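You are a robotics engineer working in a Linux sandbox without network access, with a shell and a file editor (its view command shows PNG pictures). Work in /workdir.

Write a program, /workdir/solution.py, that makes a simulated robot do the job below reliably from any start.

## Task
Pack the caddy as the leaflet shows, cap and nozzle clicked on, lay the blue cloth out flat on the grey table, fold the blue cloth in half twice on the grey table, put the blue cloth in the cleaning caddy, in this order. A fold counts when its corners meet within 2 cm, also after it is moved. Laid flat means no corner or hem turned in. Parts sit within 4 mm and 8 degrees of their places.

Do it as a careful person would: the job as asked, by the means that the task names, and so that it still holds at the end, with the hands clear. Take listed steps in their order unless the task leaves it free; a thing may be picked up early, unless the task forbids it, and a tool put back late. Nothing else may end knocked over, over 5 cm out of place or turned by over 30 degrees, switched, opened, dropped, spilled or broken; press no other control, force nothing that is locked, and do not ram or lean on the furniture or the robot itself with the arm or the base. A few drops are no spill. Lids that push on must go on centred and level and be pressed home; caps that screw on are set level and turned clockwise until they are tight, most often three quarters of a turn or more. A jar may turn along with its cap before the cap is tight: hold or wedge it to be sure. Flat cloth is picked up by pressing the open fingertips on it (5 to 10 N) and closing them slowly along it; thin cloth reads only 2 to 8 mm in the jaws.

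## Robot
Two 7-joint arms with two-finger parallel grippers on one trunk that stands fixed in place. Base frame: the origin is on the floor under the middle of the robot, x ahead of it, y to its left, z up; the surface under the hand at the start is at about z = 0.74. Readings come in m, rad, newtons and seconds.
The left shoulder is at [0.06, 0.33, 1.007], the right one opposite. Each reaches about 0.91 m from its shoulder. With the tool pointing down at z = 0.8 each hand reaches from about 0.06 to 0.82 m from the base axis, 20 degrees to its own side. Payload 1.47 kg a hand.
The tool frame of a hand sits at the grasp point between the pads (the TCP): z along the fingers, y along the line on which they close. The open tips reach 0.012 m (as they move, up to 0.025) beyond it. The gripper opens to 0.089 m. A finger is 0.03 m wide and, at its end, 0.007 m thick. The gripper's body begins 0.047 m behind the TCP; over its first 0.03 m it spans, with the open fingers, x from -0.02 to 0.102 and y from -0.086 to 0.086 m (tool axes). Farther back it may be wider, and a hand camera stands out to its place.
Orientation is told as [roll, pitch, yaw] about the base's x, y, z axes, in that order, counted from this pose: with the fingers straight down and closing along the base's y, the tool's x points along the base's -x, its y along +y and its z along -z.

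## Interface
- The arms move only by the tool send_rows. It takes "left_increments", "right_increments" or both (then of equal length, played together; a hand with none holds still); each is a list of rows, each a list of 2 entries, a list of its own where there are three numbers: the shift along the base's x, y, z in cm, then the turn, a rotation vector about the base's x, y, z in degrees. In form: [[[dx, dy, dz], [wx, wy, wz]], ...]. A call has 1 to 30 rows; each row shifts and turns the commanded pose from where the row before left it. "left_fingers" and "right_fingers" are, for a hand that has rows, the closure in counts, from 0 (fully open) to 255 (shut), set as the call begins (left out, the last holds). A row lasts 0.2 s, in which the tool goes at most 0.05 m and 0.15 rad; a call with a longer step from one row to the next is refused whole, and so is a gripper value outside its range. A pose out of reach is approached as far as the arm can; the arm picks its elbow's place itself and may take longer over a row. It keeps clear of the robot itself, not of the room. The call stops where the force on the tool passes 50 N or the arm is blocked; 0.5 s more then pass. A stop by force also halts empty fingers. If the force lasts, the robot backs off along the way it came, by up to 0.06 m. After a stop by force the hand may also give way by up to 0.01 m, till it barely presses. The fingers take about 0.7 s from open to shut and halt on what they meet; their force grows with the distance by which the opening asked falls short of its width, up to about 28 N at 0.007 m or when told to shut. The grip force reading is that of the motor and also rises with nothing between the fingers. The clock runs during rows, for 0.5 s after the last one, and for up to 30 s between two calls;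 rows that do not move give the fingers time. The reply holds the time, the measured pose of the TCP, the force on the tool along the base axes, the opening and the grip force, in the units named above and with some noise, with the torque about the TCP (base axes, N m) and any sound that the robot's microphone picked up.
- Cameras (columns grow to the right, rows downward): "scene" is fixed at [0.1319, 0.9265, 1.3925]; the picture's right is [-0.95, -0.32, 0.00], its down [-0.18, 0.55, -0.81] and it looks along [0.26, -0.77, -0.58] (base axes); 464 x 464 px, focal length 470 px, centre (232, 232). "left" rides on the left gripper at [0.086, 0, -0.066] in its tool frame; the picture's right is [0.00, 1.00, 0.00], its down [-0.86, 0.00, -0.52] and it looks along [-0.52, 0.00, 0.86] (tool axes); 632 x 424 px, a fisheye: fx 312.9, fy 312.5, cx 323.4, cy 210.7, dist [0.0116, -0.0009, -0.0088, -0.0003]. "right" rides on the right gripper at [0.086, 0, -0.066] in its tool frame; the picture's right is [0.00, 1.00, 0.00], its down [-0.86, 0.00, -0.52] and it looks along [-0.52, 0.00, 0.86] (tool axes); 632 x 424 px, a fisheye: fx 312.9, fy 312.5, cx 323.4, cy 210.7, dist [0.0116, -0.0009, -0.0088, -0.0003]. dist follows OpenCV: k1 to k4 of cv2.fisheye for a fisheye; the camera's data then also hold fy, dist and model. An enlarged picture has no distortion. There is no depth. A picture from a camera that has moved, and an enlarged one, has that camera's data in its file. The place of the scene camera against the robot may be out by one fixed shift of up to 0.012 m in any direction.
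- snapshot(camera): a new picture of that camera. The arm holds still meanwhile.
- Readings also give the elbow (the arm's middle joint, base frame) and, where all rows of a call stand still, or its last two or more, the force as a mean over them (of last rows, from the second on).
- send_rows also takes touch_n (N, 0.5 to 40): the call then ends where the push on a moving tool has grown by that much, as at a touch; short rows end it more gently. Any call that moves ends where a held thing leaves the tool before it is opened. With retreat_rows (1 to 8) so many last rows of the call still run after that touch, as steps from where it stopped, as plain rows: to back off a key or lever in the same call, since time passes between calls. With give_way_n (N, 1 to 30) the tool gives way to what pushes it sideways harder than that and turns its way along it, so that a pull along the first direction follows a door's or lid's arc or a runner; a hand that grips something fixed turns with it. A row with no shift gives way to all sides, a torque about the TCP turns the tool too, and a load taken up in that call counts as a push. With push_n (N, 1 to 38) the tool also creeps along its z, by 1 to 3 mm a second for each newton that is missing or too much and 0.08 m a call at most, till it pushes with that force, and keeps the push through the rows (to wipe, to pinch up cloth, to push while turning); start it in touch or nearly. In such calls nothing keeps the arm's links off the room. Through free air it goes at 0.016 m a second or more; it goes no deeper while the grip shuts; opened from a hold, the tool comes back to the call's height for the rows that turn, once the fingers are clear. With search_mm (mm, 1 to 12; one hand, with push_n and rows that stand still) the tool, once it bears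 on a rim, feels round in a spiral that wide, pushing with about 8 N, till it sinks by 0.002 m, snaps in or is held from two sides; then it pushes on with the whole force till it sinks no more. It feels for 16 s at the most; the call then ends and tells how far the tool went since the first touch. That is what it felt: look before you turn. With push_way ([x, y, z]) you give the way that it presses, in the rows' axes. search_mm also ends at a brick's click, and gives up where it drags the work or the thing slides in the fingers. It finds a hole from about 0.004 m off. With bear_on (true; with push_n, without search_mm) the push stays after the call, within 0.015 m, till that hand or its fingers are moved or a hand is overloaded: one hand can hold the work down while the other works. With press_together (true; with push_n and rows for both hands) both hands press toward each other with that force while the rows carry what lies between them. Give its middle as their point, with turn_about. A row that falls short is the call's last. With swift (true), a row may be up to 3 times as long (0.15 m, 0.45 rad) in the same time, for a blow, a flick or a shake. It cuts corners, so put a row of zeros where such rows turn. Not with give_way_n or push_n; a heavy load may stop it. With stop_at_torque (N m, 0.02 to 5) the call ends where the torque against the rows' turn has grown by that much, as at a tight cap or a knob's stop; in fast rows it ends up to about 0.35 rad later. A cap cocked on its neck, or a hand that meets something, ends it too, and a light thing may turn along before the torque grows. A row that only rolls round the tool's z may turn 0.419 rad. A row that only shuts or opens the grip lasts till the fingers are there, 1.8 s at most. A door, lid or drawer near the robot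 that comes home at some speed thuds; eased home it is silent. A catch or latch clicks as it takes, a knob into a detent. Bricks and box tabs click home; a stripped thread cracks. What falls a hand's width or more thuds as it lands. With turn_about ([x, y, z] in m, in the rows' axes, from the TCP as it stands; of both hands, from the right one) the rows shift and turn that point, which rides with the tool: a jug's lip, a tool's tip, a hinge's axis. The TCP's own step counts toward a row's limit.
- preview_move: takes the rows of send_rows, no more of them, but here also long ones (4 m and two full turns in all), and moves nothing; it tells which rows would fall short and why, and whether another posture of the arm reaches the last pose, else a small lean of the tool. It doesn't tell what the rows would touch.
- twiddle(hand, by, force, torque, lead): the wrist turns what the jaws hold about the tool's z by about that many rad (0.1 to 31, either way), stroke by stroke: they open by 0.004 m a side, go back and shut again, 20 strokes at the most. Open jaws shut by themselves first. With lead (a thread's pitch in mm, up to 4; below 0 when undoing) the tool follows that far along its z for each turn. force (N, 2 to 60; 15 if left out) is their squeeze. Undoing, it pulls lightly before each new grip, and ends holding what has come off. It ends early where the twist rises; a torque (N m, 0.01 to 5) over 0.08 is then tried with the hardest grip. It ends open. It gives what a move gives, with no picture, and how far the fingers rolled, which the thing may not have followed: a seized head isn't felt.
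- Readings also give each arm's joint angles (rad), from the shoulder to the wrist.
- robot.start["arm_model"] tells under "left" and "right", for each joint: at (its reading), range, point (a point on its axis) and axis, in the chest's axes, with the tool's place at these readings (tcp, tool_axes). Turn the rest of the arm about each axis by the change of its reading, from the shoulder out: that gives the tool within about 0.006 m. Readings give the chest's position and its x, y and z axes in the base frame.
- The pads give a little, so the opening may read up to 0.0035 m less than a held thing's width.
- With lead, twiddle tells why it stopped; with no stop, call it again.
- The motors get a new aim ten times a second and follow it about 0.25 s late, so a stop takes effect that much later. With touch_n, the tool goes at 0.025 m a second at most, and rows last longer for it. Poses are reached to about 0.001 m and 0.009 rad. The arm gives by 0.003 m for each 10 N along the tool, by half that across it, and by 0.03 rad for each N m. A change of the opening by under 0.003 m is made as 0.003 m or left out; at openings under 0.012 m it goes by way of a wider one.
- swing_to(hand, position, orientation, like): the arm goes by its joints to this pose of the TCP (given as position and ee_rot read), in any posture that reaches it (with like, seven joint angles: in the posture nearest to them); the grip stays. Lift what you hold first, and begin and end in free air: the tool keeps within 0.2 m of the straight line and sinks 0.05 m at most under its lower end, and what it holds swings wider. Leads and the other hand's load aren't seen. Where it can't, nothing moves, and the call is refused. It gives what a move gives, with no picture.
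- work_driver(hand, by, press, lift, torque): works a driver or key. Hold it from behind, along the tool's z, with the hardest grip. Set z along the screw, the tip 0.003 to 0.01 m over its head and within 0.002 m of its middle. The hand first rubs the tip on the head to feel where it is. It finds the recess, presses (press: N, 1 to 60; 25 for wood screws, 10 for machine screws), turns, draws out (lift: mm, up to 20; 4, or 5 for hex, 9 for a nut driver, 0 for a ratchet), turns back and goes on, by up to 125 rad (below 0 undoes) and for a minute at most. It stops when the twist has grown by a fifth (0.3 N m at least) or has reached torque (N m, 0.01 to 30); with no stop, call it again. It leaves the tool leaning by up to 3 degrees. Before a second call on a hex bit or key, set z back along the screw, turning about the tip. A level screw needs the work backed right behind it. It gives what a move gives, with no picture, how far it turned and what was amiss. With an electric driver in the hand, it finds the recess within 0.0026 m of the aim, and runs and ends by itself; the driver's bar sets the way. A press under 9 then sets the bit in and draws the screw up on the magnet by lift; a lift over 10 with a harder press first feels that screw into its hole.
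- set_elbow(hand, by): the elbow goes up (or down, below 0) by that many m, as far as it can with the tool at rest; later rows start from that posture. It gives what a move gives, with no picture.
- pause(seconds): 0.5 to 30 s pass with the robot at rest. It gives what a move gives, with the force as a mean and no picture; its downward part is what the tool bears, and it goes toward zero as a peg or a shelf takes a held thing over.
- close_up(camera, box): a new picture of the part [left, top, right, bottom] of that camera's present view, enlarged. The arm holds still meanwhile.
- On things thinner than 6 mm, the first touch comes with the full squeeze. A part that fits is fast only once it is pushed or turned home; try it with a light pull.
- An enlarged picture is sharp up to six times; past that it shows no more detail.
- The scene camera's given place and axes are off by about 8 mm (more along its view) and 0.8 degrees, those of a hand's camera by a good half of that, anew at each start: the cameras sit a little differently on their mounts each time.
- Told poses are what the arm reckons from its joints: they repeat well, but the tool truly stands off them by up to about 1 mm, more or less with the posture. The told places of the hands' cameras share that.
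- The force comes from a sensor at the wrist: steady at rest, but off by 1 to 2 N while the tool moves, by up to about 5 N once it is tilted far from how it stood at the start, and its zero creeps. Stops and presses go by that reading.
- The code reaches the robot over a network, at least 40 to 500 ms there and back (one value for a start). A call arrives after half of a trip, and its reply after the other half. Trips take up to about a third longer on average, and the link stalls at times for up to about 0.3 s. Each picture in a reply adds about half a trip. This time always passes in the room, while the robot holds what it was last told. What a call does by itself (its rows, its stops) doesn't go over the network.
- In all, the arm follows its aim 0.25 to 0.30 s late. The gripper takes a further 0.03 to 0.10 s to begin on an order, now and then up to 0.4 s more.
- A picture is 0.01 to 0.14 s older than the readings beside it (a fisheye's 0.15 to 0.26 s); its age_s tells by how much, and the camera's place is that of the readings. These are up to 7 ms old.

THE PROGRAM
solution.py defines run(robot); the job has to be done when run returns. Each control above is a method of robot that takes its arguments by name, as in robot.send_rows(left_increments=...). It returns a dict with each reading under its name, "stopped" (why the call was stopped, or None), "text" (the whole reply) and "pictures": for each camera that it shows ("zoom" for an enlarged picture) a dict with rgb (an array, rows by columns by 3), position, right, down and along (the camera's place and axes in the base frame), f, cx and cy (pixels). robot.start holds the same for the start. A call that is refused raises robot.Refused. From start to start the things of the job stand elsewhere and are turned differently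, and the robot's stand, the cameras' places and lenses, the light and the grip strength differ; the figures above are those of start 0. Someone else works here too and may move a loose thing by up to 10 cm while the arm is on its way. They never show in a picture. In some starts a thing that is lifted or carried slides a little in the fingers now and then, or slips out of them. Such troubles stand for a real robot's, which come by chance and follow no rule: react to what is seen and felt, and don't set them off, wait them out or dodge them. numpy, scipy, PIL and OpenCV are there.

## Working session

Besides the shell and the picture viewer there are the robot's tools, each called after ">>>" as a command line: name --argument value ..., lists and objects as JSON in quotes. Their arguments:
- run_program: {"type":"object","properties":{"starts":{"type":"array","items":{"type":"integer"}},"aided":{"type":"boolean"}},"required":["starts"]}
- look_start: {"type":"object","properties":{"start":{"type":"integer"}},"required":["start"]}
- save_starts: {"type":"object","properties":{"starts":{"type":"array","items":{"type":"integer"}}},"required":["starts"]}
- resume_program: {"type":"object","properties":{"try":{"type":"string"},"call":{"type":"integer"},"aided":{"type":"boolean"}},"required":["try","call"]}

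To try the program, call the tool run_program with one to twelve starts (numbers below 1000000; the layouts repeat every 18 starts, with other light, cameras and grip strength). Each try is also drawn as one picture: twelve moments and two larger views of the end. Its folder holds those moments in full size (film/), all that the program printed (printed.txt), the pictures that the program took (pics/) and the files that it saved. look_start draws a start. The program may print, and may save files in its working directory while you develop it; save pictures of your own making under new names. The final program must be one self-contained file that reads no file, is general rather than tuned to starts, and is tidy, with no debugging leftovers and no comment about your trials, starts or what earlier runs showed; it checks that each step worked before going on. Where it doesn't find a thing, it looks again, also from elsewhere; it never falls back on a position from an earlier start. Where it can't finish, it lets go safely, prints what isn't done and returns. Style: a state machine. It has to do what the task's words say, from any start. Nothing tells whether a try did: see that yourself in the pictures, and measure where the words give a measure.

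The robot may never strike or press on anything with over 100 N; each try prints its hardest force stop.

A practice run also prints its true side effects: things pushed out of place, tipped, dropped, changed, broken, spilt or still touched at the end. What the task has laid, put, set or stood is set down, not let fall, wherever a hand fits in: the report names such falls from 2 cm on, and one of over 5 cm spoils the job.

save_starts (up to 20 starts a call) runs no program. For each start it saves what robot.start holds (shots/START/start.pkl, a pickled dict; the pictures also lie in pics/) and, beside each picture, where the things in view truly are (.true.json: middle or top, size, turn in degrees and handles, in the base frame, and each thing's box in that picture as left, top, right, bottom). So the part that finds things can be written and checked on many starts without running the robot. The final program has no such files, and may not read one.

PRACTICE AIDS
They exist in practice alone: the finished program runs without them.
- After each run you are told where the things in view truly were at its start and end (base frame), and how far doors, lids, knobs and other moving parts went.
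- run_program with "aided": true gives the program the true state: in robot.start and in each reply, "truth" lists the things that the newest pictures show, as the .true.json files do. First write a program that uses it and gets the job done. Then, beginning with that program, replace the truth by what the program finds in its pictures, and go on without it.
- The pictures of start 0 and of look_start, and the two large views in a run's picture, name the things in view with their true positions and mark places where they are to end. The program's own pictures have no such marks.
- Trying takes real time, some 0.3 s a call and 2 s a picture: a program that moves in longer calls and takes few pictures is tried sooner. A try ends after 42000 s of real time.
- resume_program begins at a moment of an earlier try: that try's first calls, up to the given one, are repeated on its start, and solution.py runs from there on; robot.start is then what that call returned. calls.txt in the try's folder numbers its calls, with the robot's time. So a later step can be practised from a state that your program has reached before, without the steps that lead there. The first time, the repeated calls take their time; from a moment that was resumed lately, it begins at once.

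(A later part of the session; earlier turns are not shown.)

```bash
cd /workdir && cat mont.py; ls runs/056_start123/pics | grep png | tr '\n' ' '
```

```text
import sys,cv2,numpy as np
def mont(files,out,cols=3,scale=1.0,labels=None):
    ims=[cv2.imread(f) if isinstance(f,str) else f for f in files]
    if scale!=1: ims=[cv2.resize(i,None,fx=scale,fy=scale,interpolation=cv2.INTER_AREA if scale<1 else cv2.INTER_CUBIC) for i in ims]
    h=max(i.shape[0] for i in ims); w=max(i.shape[1] for i in ims)
    rows=(len(ims)+cols-1)//cols
    M=np.zeros((rows*h,cols*w,3),np.uint8)
    for k,i in enumerate(ims):
        i=i.copy()
        l=labels[k] if labels else (files[k][-28:] if isinstance(files[k],str) else str(k))
        cv2.putText(i,l,(3,12),cv2.FONT_HERSHEY_SIMPLEX,0.4,(0,0,0),3);cv2.putText(i,l,(3,12),cv2.FONT_HERSHEY_SIMPLEX,0.4,(255,255,255),1)
        M[k//cols*h:k//cols*h+i.shape[0],k%cols*w:k%cols*w+i.shape[1]]=i
    cv2.imwrite(out,M)
if __name__=='__main__':
    mont(sys.argv[4:],sys.argv[1],int(sys.argv[2]),float(sys.argv[3]))
000_left.png 000_right.png 000_scene.png 003_left.png 004_zoom.png 005_zoom.png 006_right.png 007_zoom.png 008_zoom.png 010_left.png 011_right.png 016_zoom.png 023_right.png 030_zoom.png 033_left.png 038_zoom.png 040_zoom.png 050_left.png 055_zoom.png 056_right.png 060_left.png 066_zoom.png 067_right.png 072_left.png 075_zoom.png 088_zoom.png 094_zoom.png 097_right.png 099_zoom.png 101_right.png 103_zoom.png 106_zoom.png 115_zoom.png 117_left.png 121_zoom.png 127_zoom.png 129_right.png 131_zoom.png 134_right.png 136_zoom.png 138_right.png 141_zoom.png 143_right.png 145_zoom.png 147_right.png 150_zoom.png 152_right.png 154_zoom.png 
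```

```bash
cd /workdir && P=runs/056_start123/pics; python3 mont.py v/m.png 3 0.7 $P/117_left.png $P/121_zoom.png $P/127_zoom.png $P/129_right.png $P/131_zoom.png $P/134_right.png $P/136_zoom.png $P/150_zoom.png $P/154_zoom.png; cat src/b_sight.py | sed -n 1,225p
```

```text
# ---------------------------------------------------------------- the cameras

class View:
    """A picture with the geometry of the camera that took it; the grey table reads 1 in each colour."""

    def __init__(self, picture, tool=None, mount=np.zeros(6), grey=np.ones(3), gap=FULL_GAP):
        self.rgb = cv2.GaussianBlur(np.float32(picture["rgb"]), (0, 0), 0.7) / np.float32(grey)
        self.origin = np.array(picture["position"], float)
        self.axes = np.array([picture["right"], picture["down"], picture["along"]], float)
        self.centre = np.array([picture["cx"], picture["cy"]], float)
        self.focal = np.array([picture["f"], picture.get("fy", picture["f"])], float)
        self.fisheye = np.array(picture["dist"], float) if picture.get("model") == "fisheye" else None
        self.size = np.array(self.rgb.shape[1::-1])
        self.tool, self.gap = tool, gap
        if tool is not None:
            self.origin = self.origin + tool[1] @ mount[:3]
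            self.axes = self.axes @ turn(tool[1] @ mount[3:]).T

    def bend(self, theta):
        return theta * np.polyval(np.r_[self.fisheye[::-1], 1.0], theta ** 2)

    def pixels(self, points):
        q = (np.asarray(points, float) - self.origin) @ self.axes.T
        if self.fisheye is None:
            flat = q[..., :2] / np.maximum(q[..., 2:], 1e-3)
        else:
            radius = np.maximum(np.linalg.norm(q[..., :2], axis=-1, keepdims=True), 1e-9)
            flat = q[..., :2] / radius * self.bend(np.minimum(np.arctan2(radius, q[..., 2:]), 1.45))
        return self.centre + self.focal * flat

    def rays(self, pixels):
        flat = (np.asarray(pixels, float) - self.centre) / self.focal
        if self.fisheye is not None:
            radius = np.maximum(np.linalg.norm(flat, axis=-1, keepdims=True), 1e-9)
            theta = radius.copy()
            for _ in range(4):
                theta += radius - self.bend(theta)
            flat = flat / radius * np.tan(np.minimum(theta, 1.5))
        return unit(np.concatenate([flat, np.ones_like(flat[..., :1])], axis=-1) @ self.axes)

    def on_level(self, pixels, z):
        rays = self.rays(pixels)
        return self.origin + rays * ((z - self.origin[2]) / np.minimum(rays[..., 2:], -1e-3))

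    def sample(self, image, points):
        """The image's values where the points appear; not a number outside the picture."""
        pixels = np.float32(self.pixels(points))
        grid = pixels.reshape(-1, pixels.shape[-2], 2)
        values = cv2.remap(np.float32(image), grid[..., 0], grid[..., 1], cv2.INTER_LINEAR,
                           borderMode=cv2.BORDER_CONSTANT, borderValue=[np.nan] * 4)
        return values.reshape(pixels.shape[:-1] + image.shape[2:])

    def grain(self, point):
        """The width of a pixel at that point."""
        return float(np.linalg.norm(point - self.origin) / self.focal[0])

    @cached_property
    def hsv(self):
        return cv2.cvtColor(self.rgb, cv2.COLOR_RGB2HSV)

    def coloured(self, name):
        hue, saturation, value = cv2.split(self.hsv)
        metre = self.focal[0] / max(self.origin[2] - 0.8, 0.08)
        if name == "dark":
            around = cv2.morphologyEx(value, cv2.MORPH_CLOSE, np.ones((int(0.035 * metre),) * 2))
            limit = 0.52 * np.minimum(around, 1.15 * np.median(value[self.on_table | (value > 0.5)]))
            return (value < limit) & (saturation * value < 0.09) & self.on_table
        if name == "white":
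            around = cv2.morphologyEx(value, cv2.MORPH_OPEN, np.ones((int(0.04 * metre),) * 2))
            warm = (hue > 15) & (hue < 65) & (saturation > 0.08) & (value > 0.6)
            return (saturation < 0.24) & (warm | (value > 1.2 * np.maximum(around, 0.85)))
        (low, high), (pale, strong) = COLOURS[name]
        return ((hue - low) % 360 < high - low) & (saturation > pale) & (saturation < strong) & (value > 0.15)

    @cached_property
    def on_table(self):
        """Where the picture looks at the part of the table that the job is done on."""
        coarse = np.dstack(np.meshgrid(*(np.arange(1.5, length, 4) for length in self.size)))
        x, y, _ = cv2.split(cv2.resize(np.float32(self.on_level(coarse, TABLE)), tuple(self.size)))
        return (x > NEAR_EDGE + 0.002) & (x < FAR_EDGE) & (np.abs(y) < 0.72)

    @cached_property
    def fingers(self):
        """Where the hand's own fingers and body stand in the picture."""
        mask = np.zeros(self.rgb.shape[:2], np.uint8)
        if self.tool is None:
            return mask > 0
        tip, inner = tip_length(self.gap), self.gap / 2
        boxes = [((inner, inner + 0.009), (tip - 0.042, tip)), ((inner, inner + 0.036), (tip - 0.075, tip - 0.04))]
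        for side, (ys, zs) in product((-1, 1), boxes):
            corners = np.array(list(product((-0.016, 0.016), side * np.array(ys), zs)))
            pixels = self.pixels(self.tool[0] + corners @ self.tool[1].T)
            cv2.fillConvexPoly(mask, cv2.convexHull(np.int32(np.clip(pixels, -5000, 5000))), 1)
        return mask > 0


COLOURS = {"green": ((105, 158), (0.17, 1.1)), "red": ((-12, 14), (0.5, 1.1)), "blue": ((203, 235), (0.3, 1.1)),
           "tan": ((27, 46), (0.2, 0.44)), "wood": ((22, 64), (0.3, 0.75)), "yellow": ((37, 52), (0.72, 1.1))}


def table_grey(view):
    """The colour that the bare table has in a picture taken from above it."""
    rgb = view.rgb[40:260, 120:-120].reshape(-1, 3)
    plain = rgb[(rgb.min(1) > 0.74 * rgb.max(1)) & (rgb.max(1) > 60)]
    chroma = plain / plain.sum(1, keepdims=True)
    off = np.linalg.norm(chroma - np.median(chroma, 0), axis=1)
    return np.median(plain[off <= np.median(off)], 0)


def across_view(view, points, tangents, outward):
    """Normals of edges as the camera sees them, to the side of outward."""
    normals = unit(np.cross(tangents, points - view.origin))
    return normals * np.sign((normals * outward).sum(-1, keepdims=True))


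def edge_offsets(view, image, points, normals, reach):
    """How far along each normal the image falls most steeply, and by how much over three pixels."""
    grain = view.grain(points.mean(0))
    count = int(np.clip(2 * reach / grain, 8, 60))
    steps = np.linspace(-reach, reach, count + 1)
    probes = points[:, None] + steps[:, None] * normals[:, None]
    half = max(1.5 * grain, reach / count) * normals[:, None]
    fall = np.nan_to_num(view.sample(image, probes - half) - view.sample(image, probes + half))
    best = (fall * (1 - 0.4 * (steps / reach) ** 2)).argmax(1)
    rows, inner = np.arange(len(points)), np.clip(best, 1, count - 1)
    before, peak, after = fall[rows, inner - 1], fall[rows, inner], fall[rows, inner + 1]
    fine = np.clip((before - after) / np.minimum(2 * (before - 2 * peak + after), -1e-6), -1, 1)
    return steps[inner] + fine * (steps[1] - steps[0]), np.where(best == inner, peak, 0.0)


def edge_equations(view, image, points, normals, pivot, reach, contrast=0.06):
    """Linear equations for the shift and turn that take a model's edges onto the picture's."""
    offsets, fall = edge_offsets(view, image, points, normals, reach)
    rays = unit(points + offsets[:, None] * normals - view.origin)
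    planes = unit(normals - (normals * rays).sum(1, keepdims=True) * rays)
    rows = np.c_[planes, np.cross(points - pivot, planes)]
    return rows, ((view.origin - points) * planes).sum(1), np.clip(fall / contrast - 1, 0, 1)


def robust_solution(rows, misses, trust, scale, prior_rows, prior_misses):
    """Least squares that sets far misses aside; the priors are in units of their own spread."""
    step = np.zeros(rows.shape[1])
    for width in (4, 2, 1, 1, 1):
        weights = trust / (1 + ((misses - rows @ step) / (width * scale)) ** 2) ** 2 / (3 * scale) ** 2
        step = np.linalg.solve(rows.T @ (weights[:, None] * rows) + prior_rows.T @ prior_rows,
                               rows.T @ (weights * misses) + prior_rows.T @ prior_misses)
    return step, float((trust * (np.abs(misses - rows @ step) < 2 * scale)).mean())


def finger_edges():
    """Points on the open fingers' outline in the tool frame, with the edges' directions and outsides."""
    edges = [((15, 51.7, -3), (15, 51.7, 8), (0, 1, 0)), ((15, 52.8, -26), (15, 52.8, -8), (0, 1, 0)),
             ((15, 47, 11.1), (15, 50.2, 11.1), (0, 0, 1)), ((-11, 44.35, 11.7), (9, 44.35, 11.7), (0, 0, 1)),
             ((-15.1, 44.35, -18), (-15.1, 44.35, 7), (-1, 0, 0))]
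    rows = np.concatenate([np.c_[np.linspace(a, b, 10) / 1000, [np.subtract(b, a)] * 10, [n] * 10]
                           for a, b, n in edges])
    return np.split(np.r_[rows, rows * np.tile([1, -1, 1], 3)], 3, axis=1)


def rough_mount(view):
    """The camera's shift on its mount, from where the dark fingers stand in a whole picture."""
    p, R = view.tool
    points, tangents, outward = (a[::2] @ R.T for a in finger_edges())
    band = 0.0012 * across_view(view, p + points, tangents, outward)
    light = np.minimum(view.rgb.max(2), 0.6)
    shifts = np.array(list(product(np.arange(-0.018, 0.0181, 0.0015), repeat=3)))
    places = p + points - (shifts @ R.T)[:, None]
    contrast = np.nan_to_num(view.sample(light, places + band) - view.sample(light, places - band))
    return np.r_[shifts[np.minimum(contrast, 0.25).sum(1).argmax()], np.zeros(3)]


def fine_mount(pictures, tool, mount, grey):
    """The camera's shift and turn on its mount, from enlarged pictures of the open fingers."""
    p, R = tool
    points, tangents, outward = (a @ R.T for a in finger_edges())
    spread, blur, met = np.r_[[0.02] * 3, [0.007] * 3, 0.0001], 0.0, 0.0
    for reach in (0.003, 0.002, 0.001, 0.0006, 0.0005):
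        parts = []
        for picture in pictures:
            view = View(picture, tool, mount, grey)
            normals = across_view(view, p + points, tangents, outward)
            parts.append(edge_equations(view, -view.rgb.max(2), p + points, normals, view.origin, reach))
        rows, misses, trust = (np.concatenate(column) for column in zip(*parts))
        rows = np.c_[-rows[:, :3] @ R, -rows[:, 3:] @ R, np.ones(len(rows))]
        step, met = robust_solution(rows, misses - blur, trust, reach / 8, np.diag(1 / spread),
                                    -np.r_[mount, blur] / spread)
        mount, blur = mount + step[:6], blur + step[6]
    return mount, met * len(pictures)


class Cameras:
    """The two hand cameras, with what has been learnt about how they sit and what colour they give."""

    def __init__(self, body):
        self.body, self.mounts, self.greys, self.lenses = body, {}, {}, {}

    def calibrate(self, hand):
        """Needs open fingers over the table; gives the whole view that it began with."""
        picture, tool = self.picture(hand), self.body.pose(hand)
        grey = table_grey(View(picture))
        mount = rough_mount(View(picture, tool, grey=grey))
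        self.lenses[hand] = View(picture, tool, mount, grey)
        fingers = np.split(tool[0] + finger_edges()[0] @ tool[1].T, 2)
        mount, met = fine_mount([self.picture(hand, finger, 0.004) for finger in fingers], tool, mount, grey)
        self.mounts[hand], self.greys[hand], self.lenses[hand] = mount, grey, View(picture, tool, mount, grey)
        return self.lenses[hand], met

    def picture(self, hand, points=None, margin=0.0):
        """The whole picture, or an enlarged one of those points with a margin round them."""
        if points is not None:
            lens, (p, R) = self.lenses[hand], self.body.pose(hand)
            points = lens.tool[0] + (np.reshape(points, (-1, 3)) - p) @ R @ lens.tool[1].T
            pixels = np.clip(lens.pixels(points), 0, lens.size)
            half = max(np.ptp(pixels, axis=0).max() / 2 + margin / lens.grain(points.mean(0)), 45)
            if half < lens.size[1] / 2:
                middle = np.clip((pixels.min(0) + pixels.max(0)) / 2, half, lens.size - half)
                box = [int(edge) for edge in np.r_[middle - half, middle - half] + [0, 0, int(2 * half), int(2 * half)]]
                return self.body.call("close_up", camera=hand, box=box)["pictures"]["zoom"]
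        return self.body.call("snapshot", camera=hand)["pictures"][hand]

    def look(self, hand, points=None, margin=0.02):
        return View(self.picture(hand, points, margin), self.body.pose(hand), self.mounts[hand], self.greys[hand],
                    self.body.gap(hand))
```

View /workdir/v/m.png

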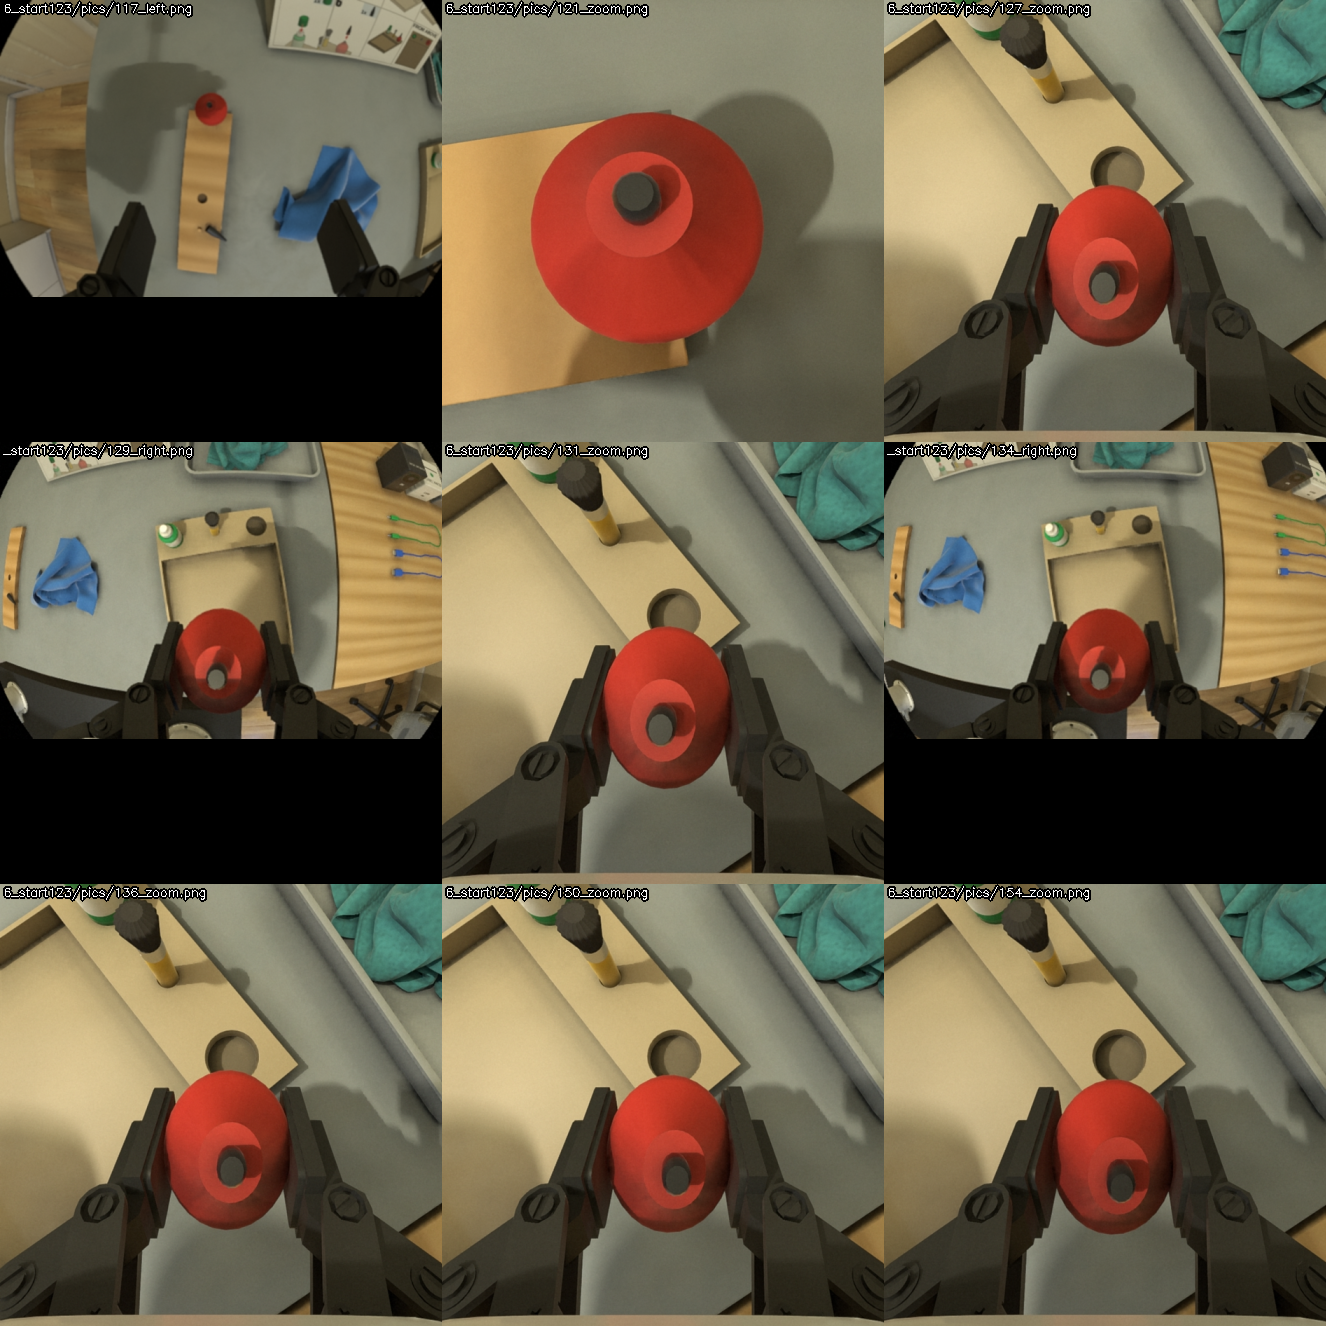

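```bash
cd /workdir && cat src/d_room.py && sed -n 270,444p src/c_parts.py && ls t | tr '\n' ' '; cat runs/056_start123/pics/131_zoom.json
```

```text
# ---------------------------------------------------------------- what stands in the way

CELL = 0.0025
GRID = np.dstack([*np.meshgrid(np.arange(440) * CELL - 0.1, np.arange(760) * CELL - 1.0), np.full((760, 440), TABLE)])


def to_cells(points):
    return (np.asarray(points)[..., :2] - GRID[0, 0, :2]) / CELL


def look_up(image, points):
    cells = np.clip(np.rint(to_cells(points)), 0, np.array(image.shape[::-1]) - 1).astype(int)
    return image[cells[..., 1], cells[..., 0]]


def paint(image, points, value):
    cv2.fillConvexPoly(image, cv2.convexHull(np.int32(16 * to_cells(points).reshape(-1, 2))), float(value), shift=4)
    return image


def widened(image, margin):
    width = 2 * round(margin / CELL) + 1
    shape = cv2.MORPH_ELLIPSE if width < 20 else cv2.MORPH_RECT
    return cv2.dilate(image, cv2.getStructuringElement(shape, (width, width)) if width > 3 else np.ones((3, 3)))


class Room:
    """What stands on the table, as far as it has been seen, and how high it reaches."""

    def __init__(self, shoulders):
        self.slabs, self.parts, self.packed = {}, {}, set()
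        self.cloth, self.cloth_top = np.zeros(GRID.shape[:2], bool), TABLE + 0.075
        x, y = GRID[..., 0], GRID[..., 1]
        basket, desk = 0.1 * ((x > 0.69) & (y < -0.2)), 0.2 * ((x > 0.6) & (y < -0.7))
        robot = 0.33 * ((x < 0.03) & (np.abs(y) < 0.4))
        self.fixed = np.float32(TABLE + np.max([basket, desk, robot], axis=0))
        for shoulder in shoulders:
            paint(self.fixed, shoulder + 0.07 * SPOKES, 0.92)

    def lay(self, laid):
        """Notes a slab's new place; the packed parts go along with the caddy."""
        old = self.slabs.get(laid.slab)
        for part in self.packed if laid.slab is CADDY else ():
            placed = self.parts[part]
            shift = laid.place(old.own(placed.centre)) - placed.centre
            self.parts[part] = placed.moved(shift * [1, 1, 0], turn((laid.yaw - old.yaw) * UP))
        self.slabs[laid.slab] = laid

    def doubt(self, placed):
        """How much it counts against a sighting that it is far from where the part was last seen, or from the board."""
        known = self.parts.get(placed.part, self.slabs.get(BOARD))
        return 0.0 if known is None else 0.6 * min(np.linalg.norm((placed.centre - known.centre)[:2]), 0.4) ** 1.5

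    def floors(self):
        """The height of the table and of the wooden things on it."""
        image = np.full(GRID.shape[:2], TABLE, np.float32)
        for slab, laid in self.slabs.items():
            paint(image, laid.place(slab.outline), slab.top)
            for hollow in slab.pockets + [[x, y, 0] + radius * SPOKES for x, y, radius in slab.holes]:
                paint(image, laid.place(hollow), HOLE_FLOOR)
        return image

    def supports(self, point, radius):
        """The heights that a part near that point may rest at."""
        around = point + radius * np.linspace(0, 1, 7)[:, None, None] * SPOKES
        heights = {round(float(height), 3) for height in np.unique(look_up(self.floors(), around))}
        return sorted(heights | (set(np.arange(TABLE + 0.01, self.cloth_top, 0.02)) if self.on_cloth(point) else set()))

    def on_cloth(self, point):
        return look_up(self.cloth, point + 0.03 * SPOKES).mean() > 0.45

    def bears(self, placed, within):
        """Whether there is something at the right height under the part's weight."""
        foot = placed.centre[2] - placed.part.rise(placed.axis)
        weight = placed.at(placed.part.length * (0.35 if placed.part is NOZZLE else 0.5))
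        if placed.part is BRUSH and placed.axis[2] > 0.9 and abs(foot - HOLE_FLOOR) > 0.003:
            return False
        return self.on_cloth(weight) or bool((np.abs(np.array(self.supports(weight, within)) - foot) < 0.003).any())

    def heights(self, but=(), leaflet_from=0.74, with_cloth=True):
        leaflet = TABLE + np.clip(1.4 * (GRID[..., 0] - leaflet_from), 0, 0.3) * (GRID[..., 1] < 0.27)
        inward = CELL * cv2.distanceTransform(np.uint8(self.cloth), cv2.DIST_L2, 5)
        cloth = np.minimum(TABLE + 0.004 * self.cloth + 1.5 * inward, self.cloth_top if with_cloth else TABLE)
        image = np.float32(np.max([self.floors(), self.fixed, leaflet, cloth], axis=0))
        for slab, laid in self.slabs.items():
            if slab.pegs:
                paint(image, min(laid.place(slab.pegs), key=lambda peg: peg[0]) + 0.004 * SPOKES, slab.top + 0.009)
        for rings in (placed.rings() for part, placed in self.parts.items() if part not in but):
            for pair in zip(rings, rings[1:]):
                image = np.maximum(image, paint(np.zeros_like(image), np.array(pair), np.max(pair, axis=(0, 1))[2]))
        return image

    def hides(self, view, but=None):
        """Where the packed parts stand in a picture."""
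        covers = [self.parts[part].cover(view) for part in self.packed if part is not but]
        width = 2 * round(0.002 / view.grain(view.on_level(view.size / 2, TABLE))) + 1
        return cv2.dilate(np.uint8(np.any(covers + [0 * view.fingers], axis=0)), np.ones((width, width))) > 0

    def see_cloth(self, view):
        level = GRID + 0.015 * UP
        shown = view.sample(view.fingers, level) < 0.5
        blue = np.uint8(view.sample(view.coloured("blue") & view.on_table, level) > 0.5)
        self.cloth[shown] = cv2.morphologyEx(blue, cv2.MORPH_OPEN, np.ones((3, 3)))[shown] > 0


def box_points(xs, ys, zs, spacing):
    return np.array(list(product(*(np.linspace(a, b, int(abs(b - a) / spacing) + 2) for a, b in (xs, ys, zs)))))


def hand_shape(narrow, wide):
    """Points on the fingers and on the rest of the hand, in the tool frame, over a range of openings."""
    tip, inner, outer = tip_length(narrow), narrow / 2, wide / 2
    fingers = box_points((-0.015, 0.015), (inner, outer + 0.0075), (tip - 0.04, tip), 0.009)
    rest = np.r_[box_points((-0.02, 0.02), (outer, outer + 0.042), (-0.075, tip - 0.046), 0.02),
                 box_points((-0.02, 0.102), (0.0, 0.025), (-0.09, -0.047), 0.024),
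                 box_points((-0.038, 0.038), (0.0, 0.05), (-0.15, -0.08), 0.026),
                 box_points((-0.042, 0.042), (0.0, 0.04), (-0.29, -0.17), 0.03)]
    return tuple(np.r_[points, points * [1, -1, 1]] for points in (fingers, rest))


class Obstacles:
    """Heights round the table, widened by several margins, and how far a hand keeps above them."""

    def __init__(self, heights):
        self.maps = {margin: widened(heights, margin) for margin in (0.0025, 0.008, 0.02, 0.045)}

    def above(self, points, margin):
        return (points[..., 2] - look_up(self.maps[margin], points)).min(-1)

    def clearance(self, p, R, points, margin):
        """For each pose, the least height over the obstacles of points that ride with the tool."""
        return self.above(p[:, None] + points @ R.transpose(0, 2, 1), margin)

    def arm_clearance(self, arm, q):
        """The least height over the obstacles of the forearm and of the wrist with its motors."""
        _, _, joints, axes = arm.forward(np.nan_to_num(q))
        wrist, across = joints[:, 5], 0.08 * axes[:, 5]
        ends = (joints[:, 3], wrist), (joints[:, 6] - 0.06 * axes[:, 6], wrist), (wrist - across, wrist + across)
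        return self.above(np.concatenate([np.linspace(*pair, 4, axis=1) for pair in ends], axis=1), 0.045) - 0.055
    own = np.array([False] + [section == colour for section in expected.part.colours])
    axes = (expected.axis, expected.axis * [-1, -1, 1]) if abs(expected.axis[2]) < 0.5 else (expected.axis,)
    matches = [settle(replace(expected, axis=axis, score=0.45), view, step=0.0015) for axis in axes]
    covers = [own[placed.stencil(view.origin, view.pixels, view.rgb.shape[:2])] for placed in matches]
    return [placed for placed, cover in zip(matches, covers) if view.coloured(colour)[cover].sum() > 0.35 * cover.sum()]


def shows_shoulder(bottle, view):
    """Whether the picture has the bottle's colour where its shoulder should be."""
    ring = bottle.at(0.076) + 0.85 * bottle.part.radius_at(0.076) * SPOKES
    return np.mean(view.sample(view.coloured(bottle.part.colours[0]), ring) > 0.5) > 0.25


def wrong_way_round(cap, view):
    """Whether the picture has the cap's hollow end, with its deeper and uneven green, where the closed one should be,
    or the reverse. Ends that are seen edge on tell nothing."""
    facing = unit(view.origin - cap.centre) @ cap.axis
    spokes = unit(cap.rings(48)[1] - cap.at(0))
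    disc = cap.at(CAP.length * (facing > 0)) + np.linspace(0.001, 0.008, 6)[:, None, None] * spokes
    end = view.sample(view.rgb, disc)
    whole = view.rgb[cap.cover(view) & view.coloured("green")]
    if abs(facing) < 0.25 or len(whole) < 50 or np.isnan(end).any():
        return False
    deeper = np.percentile(end[..., 0] / end[..., 1], 30) < 0.73 * np.percentile(whole[:, 0] / whole[:, 1], 70)
    uneven = np.percentile(end[..., 1], 70) > 1.35 * np.percentile(end[..., 1], 20)
    return (deeper or uneven) == (facing > 0)


def propped_up(placed, view, room):
    """A lying part with its top end lifted on to the board, if that is where the end appears."""
    part = placed.part
    heights = np.array([[TABLE + part.radii[1]], [BOARD_TOP + part.radii[-2]]])
    foot, tip = view.on_level(view.pixels(placed.at([0, part.length])), heights)
    floors = look_up(room.floors(), np.array([foot, tip]))
    if abs(placed.axis[2]) > 0.3 or not np.allclose(floors, [TABLE, BOARD_TOP]):
        return replace(placed, score=0.0)
    return fit_resting(Placed(part, (foot + tip) / 2, unit(tip - foot)), view)


def askew_in(hole, part, view):
    """The part with its foot in that hole, sunk or stuck, leaning the way that best covers its colours."""
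    colours = sorted(set(part.colours) - {None})
    kinds = np.array([0] + [0 if own is None else 1 + colours.index(own) for own in part.colours])
    seen = np.select([view.coloured(colour) for colour in colours], 1 + np.arange(len(colours)))[::2, ::2]

    def agreement(placed):
        sections = placed.stencil(view.origin, lambda points: view.pixels(points) / 2, seen.shape)
        shown = kinds[sections] * ~view.fingers[::2, ::2]
        return 3 * (seen[shown > 0] == shown[shown > 0]).sum() - (shown > 0).sum()

    axes = [unit([x, y, 1]) for x, y in product(np.linspace(-0.4, 0.4, 21), repeat=2) if np.hypot(x, y) < 0.41]
    fits = []
    for foot in (HOLE_FLOOR + 0.001, hole[2] - 0.006):
        to_middle = part.length / 2 - np.array([0.005, 0.005, 0])
        leans = (Placed(part, at_height(hole, foot) + to_middle * axis, axis) for axis in axes)
        fits.append(fit_outline(max(leans, key=agreement), view, np.eye(3) / 0.002, np.eye(3) / 0.05))
    sunk, stuck = fits
    return stuck if stuck.score > sunk.score + 0.15 else sunk


def pin_down(matches, view, room):
    """The exact place of a part from its rough matches."""
    kinds = {}
    for placed in matches:
        forward = placed.axis[:2] @ matches[0].axis[:2] >= 0
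        kinds.setdefault((round(placed.tilt, 2), round(placed.centre[2], 3), forward), placed)
    fits = [fit_resting(placed, view) for placed in kinds.values() if placed.score > matches[0].score - 0.35]
    best = max(fits, key=lambda placed: placed.score + 0.3 * room.bears(placed, 0.003))
    propped = propped_up(best, view, room)
    if propped.score > max(best.score - 0.03, 0.4):
        return propped
    if best.score < 0.45:
        loose = fit_outline(best, view, UP[None] / 0.01, np.eye(3) / 0.3)
        best = replace(loose, score=loose.score - 0.15) if loose.score > best.score + 0.2 else best
    if best.part is CAP and wrong_way_round(best, view):
        best = replace(fit_resting(replace(best, axis=-best.axis), view), score=best.score)
    return best


# ---------------------------------------------------------------- the caddy and the board

class Slab:
    """A flat wooden thing, in its own frame: its outline, its pockets, its round holes and its pegs."""

    def __init__(self, top, colour, outline, pockets=(), holes=(), pegs=()):
        self.top, self.colour, self.outline = top, colour, self.corners(*outline)
        self.pockets, self.holes, self.pegs = [self.corners(*pocket) for pocket in pockets], holes, pegs
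        points, outward = [], []
        for corners, way in [(self.outline, 1)] + [(pocket, -1) for pocket in self.pockets]:
            for a, b in zip(corners, np.roll(corners, -1, 0)):
                shares = np.linspace(0.05, 0.95, int(np.linalg.norm(b - a) / 0.012) + 4)
                points += list(a + shares[:, None] * (b - a))
                outward += [way * unit(np.cross(b - a, UP))] * len(shares)
        for x, y, radius in holes if pockets else ():
            points += list([x, y, 0] + radius * SPOKES)
            outward += list(-SPOKES)
        self.edge_points, self.edge_outward = np.array(points), np.array(outward)

    @staticmethod
    def corners(left, near, right, far):
        return np.array([[left, near, 0], [right, near, 0], [right, far, 0], [left, far, 0]])


SPOKES = np.array([heading(a) for a in np.arange(20) * np.pi / 10])
HOLES = {SPRAY: (-0.085, 0.118, 0.0195), BRUSH: (0.0, 0.118, 0.0091), BLOWER: (0.085, 0.118, 0.0215)}
CADDY = Slab(CADDY_TOP, "tan", (-0.123, -0.155, 0.123, 0.155), [(-0.118, -0.15, 0.118, 0.078)], HOLES.values())
BOARD = Slab(BOARD_TOP, "wood", (-0.04, -0.16, 0.04, 0.16), holes=[(0, 0, 0.009)], pegs=[(0, 0.06, 0), (0, -0.06, 0)])


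@dataclass
class Laid:
    """A slab on the table, by the middle of its top and its turn, and how well the picture bore that out."""
    slab: Slab
    centre: np.ndarray
    yaw: float
    score: float = 1.0

    def place(self, own):
        return self.centre + np.asarray(own, float) @ turn(self.yaw * UP).T

    def own(self, point):
        return (np.asarray(point, float) - self.centre) @ turn(self.yaw * UP)


def wood_image(view):
    return view.rgb @ np.float32([0.8, 0.4, -0.5])


def spot_slab(slab, view, room):
    """A slab's rough place: its edges are tried at every turn round the patch that best fills its outline."""
    cell = 0.004
    grid = np.dstack([*np.meshgrid(np.arange(0.0, 1.0, cell), np.arange(-0.95, 0.75, cell)), np.zeros((425, 250))])
    grid += slab.top * UP
    wood = np.nan_to_num(view.sample(view.coloured(slab.colour) & ~view.fingers, grid))
    for laid in (laid for known, laid in room.slabs.items() if known is not slab):
        wood[(np.abs(laid.own(grid)) < laid.slab.outline[2] + 0.01)[..., :2].all(-1)] = 0
    filled = 0.0
    for yaw in np.arange(18) * np.pi / 18:
        corners = Laid(slab, np.zeros(3), yaw).place(slab.outline)[:, :2] / cell + 55
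        inside = cv2.fillConvexPoly(np.zeros((111, 111), np.float32), np.int32(corners), 1)
        filled = np.maximum(filled, cv2.filter2D(wood, -1, 2 * inside - cv2.dilate(inside, np.ones((19, 19)))))
    filled[(grid[..., 0] < NEAR_EDGE) | (grid[..., 0] > FAR_EDGE) | (np.abs(grid[..., 1]) > 0.62)] = 0
    image = view.sample(wood_image(view), grid)
    slopes = [np.clip(np.nan_to_num(cv2.Sobel(image, cv2.CV_32F, *order)), -0.8, 0.8) for order in ((1, 0), (0, 1))]
    shifts = np.array(list(product(range(-11, 12), repeat=2)))
    best = Laid(slab, grid[0, 0], 0.0, 0.0)
    while best.score < 0.5 and filled.max() > 0.1 * inside.sum():
        seed = grid[np.unravel_index(filled.argmax(), filled.shape)]
        filled[np.linalg.norm(grid - seed, axis=-1) < 0.2] = 0
        for yaw in np.arange(180) * np.pi / 90:
            cells = np.rint((Laid(slab, seed, yaw).place(slab.edge_points) - grid[0, 0])[:, :2] / cell).astype(int)
            columns, rows = np.clip(cells + shifts[:, None], 0, np.array(image.shape[::-1]) - 1).transpose(2, 0, 1)
            normals = slab.edge_outward @ turn(yaw * UP).T
            scores = -(slopes[0][rows, columns] * normals[:, 0] + slopes[1][rows, columns] * normals[:, 1]).mean(1)
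            if scores.max() > best.score:
                best = Laid(slab, seed + np.r_[shifts[scores.argmax()] * cell, 0], yaw, scores.max())
    return best


def fit_slab(laid, view, hidden):
    """Moves a slab onto its edges; the score is the share of those in view that are met."""
    slab, image = laid.slab, wood_image(view)
    for reach in (0.005, 0.004, 0.0025, 0.0015, 0.001):
        reach = max(reach, 2 * view.grain(laid.centre))
        shown = view.sample(hidden | view.fingers, laid.place(slab.edge_points)) < 0.5
        if shown.sum() < 12:
            return replace(laid, score=0.0)
        points, outward = laid.place(slab.edge_points[shown]), slab.edge_outward[shown] @ turn(laid.yaw * UP).T
        normals = across_view(view, points, np.cross(UP, outward), outward)
        rows, misses, trust = edge_equations(view, image, points, normals, laid.centre, reach, 0.03)
        spread = np.array([0.01, 0.01, 0.0003, 0.05])
        step, met = robust_solution(rows[:, [0, 1, 2, 5]], misses, trust, reach / 5, np.diag(1 / spread),
                                    np.array([0, 0, slab.top - laid.centre[2], 0]) / spread)
        laid = Laid(slab, laid.centre + step[:3], laid.yaw + step[3], met)
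    return laid
a_base_v1.txt b44.py bo.py bru.py c1.pkl c10.pkl c11.pkl c12.pkl c14.pkl c16.pkl c2.pkl c4.pkl c5.pkl c6.pkl c8.pkl c9.pkl c_parts_v1.txt cal1.py caps.pkl cd.py cf.py col.py cv.py cw.py cx.py dry.py e1.py e2.py e31.py e32.py e33.py e34.py e35.py e36.py e37.py e43.py e44.py e45.py e46.py ear.py ed.py f1.py fin1.py fin2.py free.py h1.py h2.py h3.py h4.py h5.py h6.py h7.py h8.py h9.py hg.py j7.py jq.py k1.py k2.py k3.py lay.py ld.py mkroom.py mock.py mv.py nz.py o1.py o2.py o3.py o4.py ov.py pl.py pl2.py pl3.py prof.py pv.py q1.py q2.py q3.py q4.py q5.py q6.py q7.py q8.py q9.py room0.pkl room1.pkl room10.pkl room11.pkl room12.pkl room13.pkl room14.pkl room15.pkl room16.pkl room17.pkl room2.pkl room3.pkl room4.pkl room5.pkl room6.pkl room7.pkl room8.pkl room9.pkl rooms.pkl sf.py sim.py sl.py sl2.py so.py sp.py sp1.py sp2.py sq.py st1.py st2.py st3.py sv.py sv_b0.pkl sv_b1.pkl sv_o0.pkl sv_o1.pkl tl.py tp.py tr.py tt.py vs.py vw.py x.py {"position": [0.5553, -0.5149, 1.0002], "right": [0.8661, -0.4999, 0.0042], "down": [-0.4934, -0.856, -0.1543], "along": [0.0807, 0.1316, -0.988], "f": 421.8, "cx": 332.4, "cy": 226.8, "age_s": 0.239}
```

```bash
cd /workdir && cat mkp.sh exp/rigid.py src/dev2.py && ./mkp.sh exp/c1.py exp/rigid.py && python3 -m py_compile solution.py
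```

```text
#!/bin/bash
cd /workdir; cat src/a_base.py src/b_*.py src/c_parts.py src/d_room.py src/e_*.py src/f_*.py src/g_*.py src/h_*.py src/i_run.py src/dev.py src/dev2.py "$@" 2>/dev/null > solution.py; python3 -m py_compile solution.py
_c2=Body.call
_BP=[None]
def _watch(self,name,**k):
    r=_c2(self,name,**k); t=truth('parts board',r) if 'truth' in r else None
    if t:
        now=np.r_[t['centre'][:2],t['yaw']/300]
        if _BP[0] is not None and np.abs(now-_BP[0]).max()>.004: say('   #%d BOARD MOVED'%_N[0],t['centre'],t['yaw'],'L',self.at('left'),self.force('left'))
        _BP[0]=now
    return r
Body.call=_watch
def experiment(robot):
    j=Folder(robot); drive2(j,j.look_round,'after_packing')

# ---- dev wrappers
TN={SPRAY:'screen spray',BLOWER:'air blower',CAP:'spray cap',NOZZLE:'blower nozzle',BRUSH:'keyboard brush'}
def mm(v): return np.round(1000*np.asarray(v),1)
def err(p):
    t=truth(TN[p.part]) if p is not None else None
    if p is None: return 'None'
    return '%s s%.2f %s t%.1f'%(p.part.name,p.score,p.centre,np.degrees(p.tilt))+(' ERR%s T%d'%(mm(p.centre-t['centre']),t['tilt']) if t else '')
_VIEWS=[]
def wrap(cls,name,after):
    f=getattr(cls,name)
    def g(self,*a,**k):
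        r=f(self,*a,**k); after(self,r,*a,**k); return r
    g.__name__=name; setattr(cls,name,g)
def hold(h): return 'az%d ln%d c%.2f o%d'%(np.degrees(azimuth_of(np.cross(UP,h.R[:,1])))%360,np.degrees(np.arctan2(h.R[2,0],-h.R[2,2])),h.cost,1000*h.opening)
def trip(t): return 'NO PLAN' if t is None else '%s g%d/%d %.2f: %s > %s'%(t.hand,np.degrees(t.grip.slant),1000*t.grip.height,t.cost,hold(t.pick),hold(t.place))+(' FINAL' if t.final else ' @%.2f,%.2f'%tuple(t.target.centre[:2]))
wrap(Packer,'plan',lambda s,r:say('      plan',trip(r)))
wrap(Packer,'see_part',lambda s,r,*a:say('      see',err(r)))
_sh=Packer.see_held
def _see_held(s,v):
    n=s.in_hand(); r=_sh(s,v); say('      held nominal',err(n),'| fit',err(r),'d_tool',mm((r.centre-n.centre)@v.tool[1]),'dang %.1f'%np.degrees(angle(r.axis,n.axis))); return r
Packer.see_held=_see_held
wrap(Packer,'press',lambda s,r,h,f,*a,**k:say('      press',f,k,'z %.4f'%s.body.at(h)[2],'F',s.body.force(h),'gap %.1f'%(1000*s.body.gap(h)),s.clicked,(truth(TN[s.part]) or {}).get('centre')))
wrap(Worker,'change_posture',lambda s,r,h,*a:say('      change_posture',h,s.body.at(h),s.body.joints(h)))
def _seat(s,r,v):
    t=truth('cleaning caddy'); l=s.room.slabs[CADDY]; line='      seat %s caddy s%.2f'%(r,l.score)
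    if t and s.part in HOLES: line+=' hole ERR%s'%mm(l.place([*HOLES[s.part][:2],0])-Laid(CADDY,at_height(t['centre'],.769),np.radians(t['yaw'])).place([*HOLES[s.part][:2],0]))
    if s.part in BASES: line+=' base '+err(s.room.parts[BASES[s.part][0]])
    say(line)
wrap(Packer,'see_seat',_seat)
wrap(Packer,'feel_down',lambda s,r,h,*a:say('      down %.1f'%(1000*r),'F',s.body.force(h)))
wrap(Packer,'is_seated',lambda s,r,p:say('      seated',r,err(p),'off',mm(p.centre-seat_of(p.part,s.room).centre)) if np.linalg.norm(p.centre-seat_of(p.part,s.room).centre)<.05 else None)
wrap(Worker,'see_slab',lambda s,r,slab,v:say('      slab',slab.colour,r,*([s.room.slabs[slab].centre,round(np.degrees(s.room.slabs[slab].yaw)),'%.2f'%s.room.slabs[slab].score] if r else [])))
wrap(Worker,'see_parts',lambda s,r,v:say('      parts',' | '.join(err(p) for k,p in s.room.parts.items() if k not in s.room.packed)))
wrap(Cameras,'calibrate',lambda s,r,h:say('      calib',h,mm(s.mounts[h][:3]),np.degrees(s.mounts[h][3:]).round(2),'met %.2f'%r[1],s.greys[h]))
def _travel(s,r,goals,*a,**k):
    for h,(p,R) in goals.items():
        if not r: say('      NOT ARRIVED',h,mm(s.body.at(h)-p),'q',s.body.joints(h),'want',s.body.arms[h].posture(p,R))
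wrap(Worker,'travel',_travel)
def _look(s,v,h,*a,**k): _VIEWS.append((_N[0],h,v.tool,v.gap,s.mounts[h],s.greys[h],_LAST[0].get('truth')))
wrap(Cameras,'look',_look)
LIMIT=[480,70,4]
def drive(job,state):
    try:
        while state:
            h=job.trip.hand if getattr(job,'trip',None) else 'left'; b=job.body
            say('#%d t=%.1f real=%.0f %s %s | %s %s gap %.1f'%(_N[0],b.reading['time_s'],time.time()-_T0,state.__name__.upper(),getattr(job.part,'name',''),h[0],b.at(h),1000*b.gap(h)))
            if b.reading['time_s']>LIMIT[0] or sum(job.attempts.values())>LIMIT[1] or any(v>LIMIT[2] for k,v in job.attempts.items() if k.startswith('find')): raise GiveUp('dev limit %s'%dict(job.attempts))
            state=state()
    except GiveUp as e: say('GIVEUP',e); print('GIVEUP',e)
    finally: pickle.dump(_VIEWS,open('views.pkl','wb'))
```

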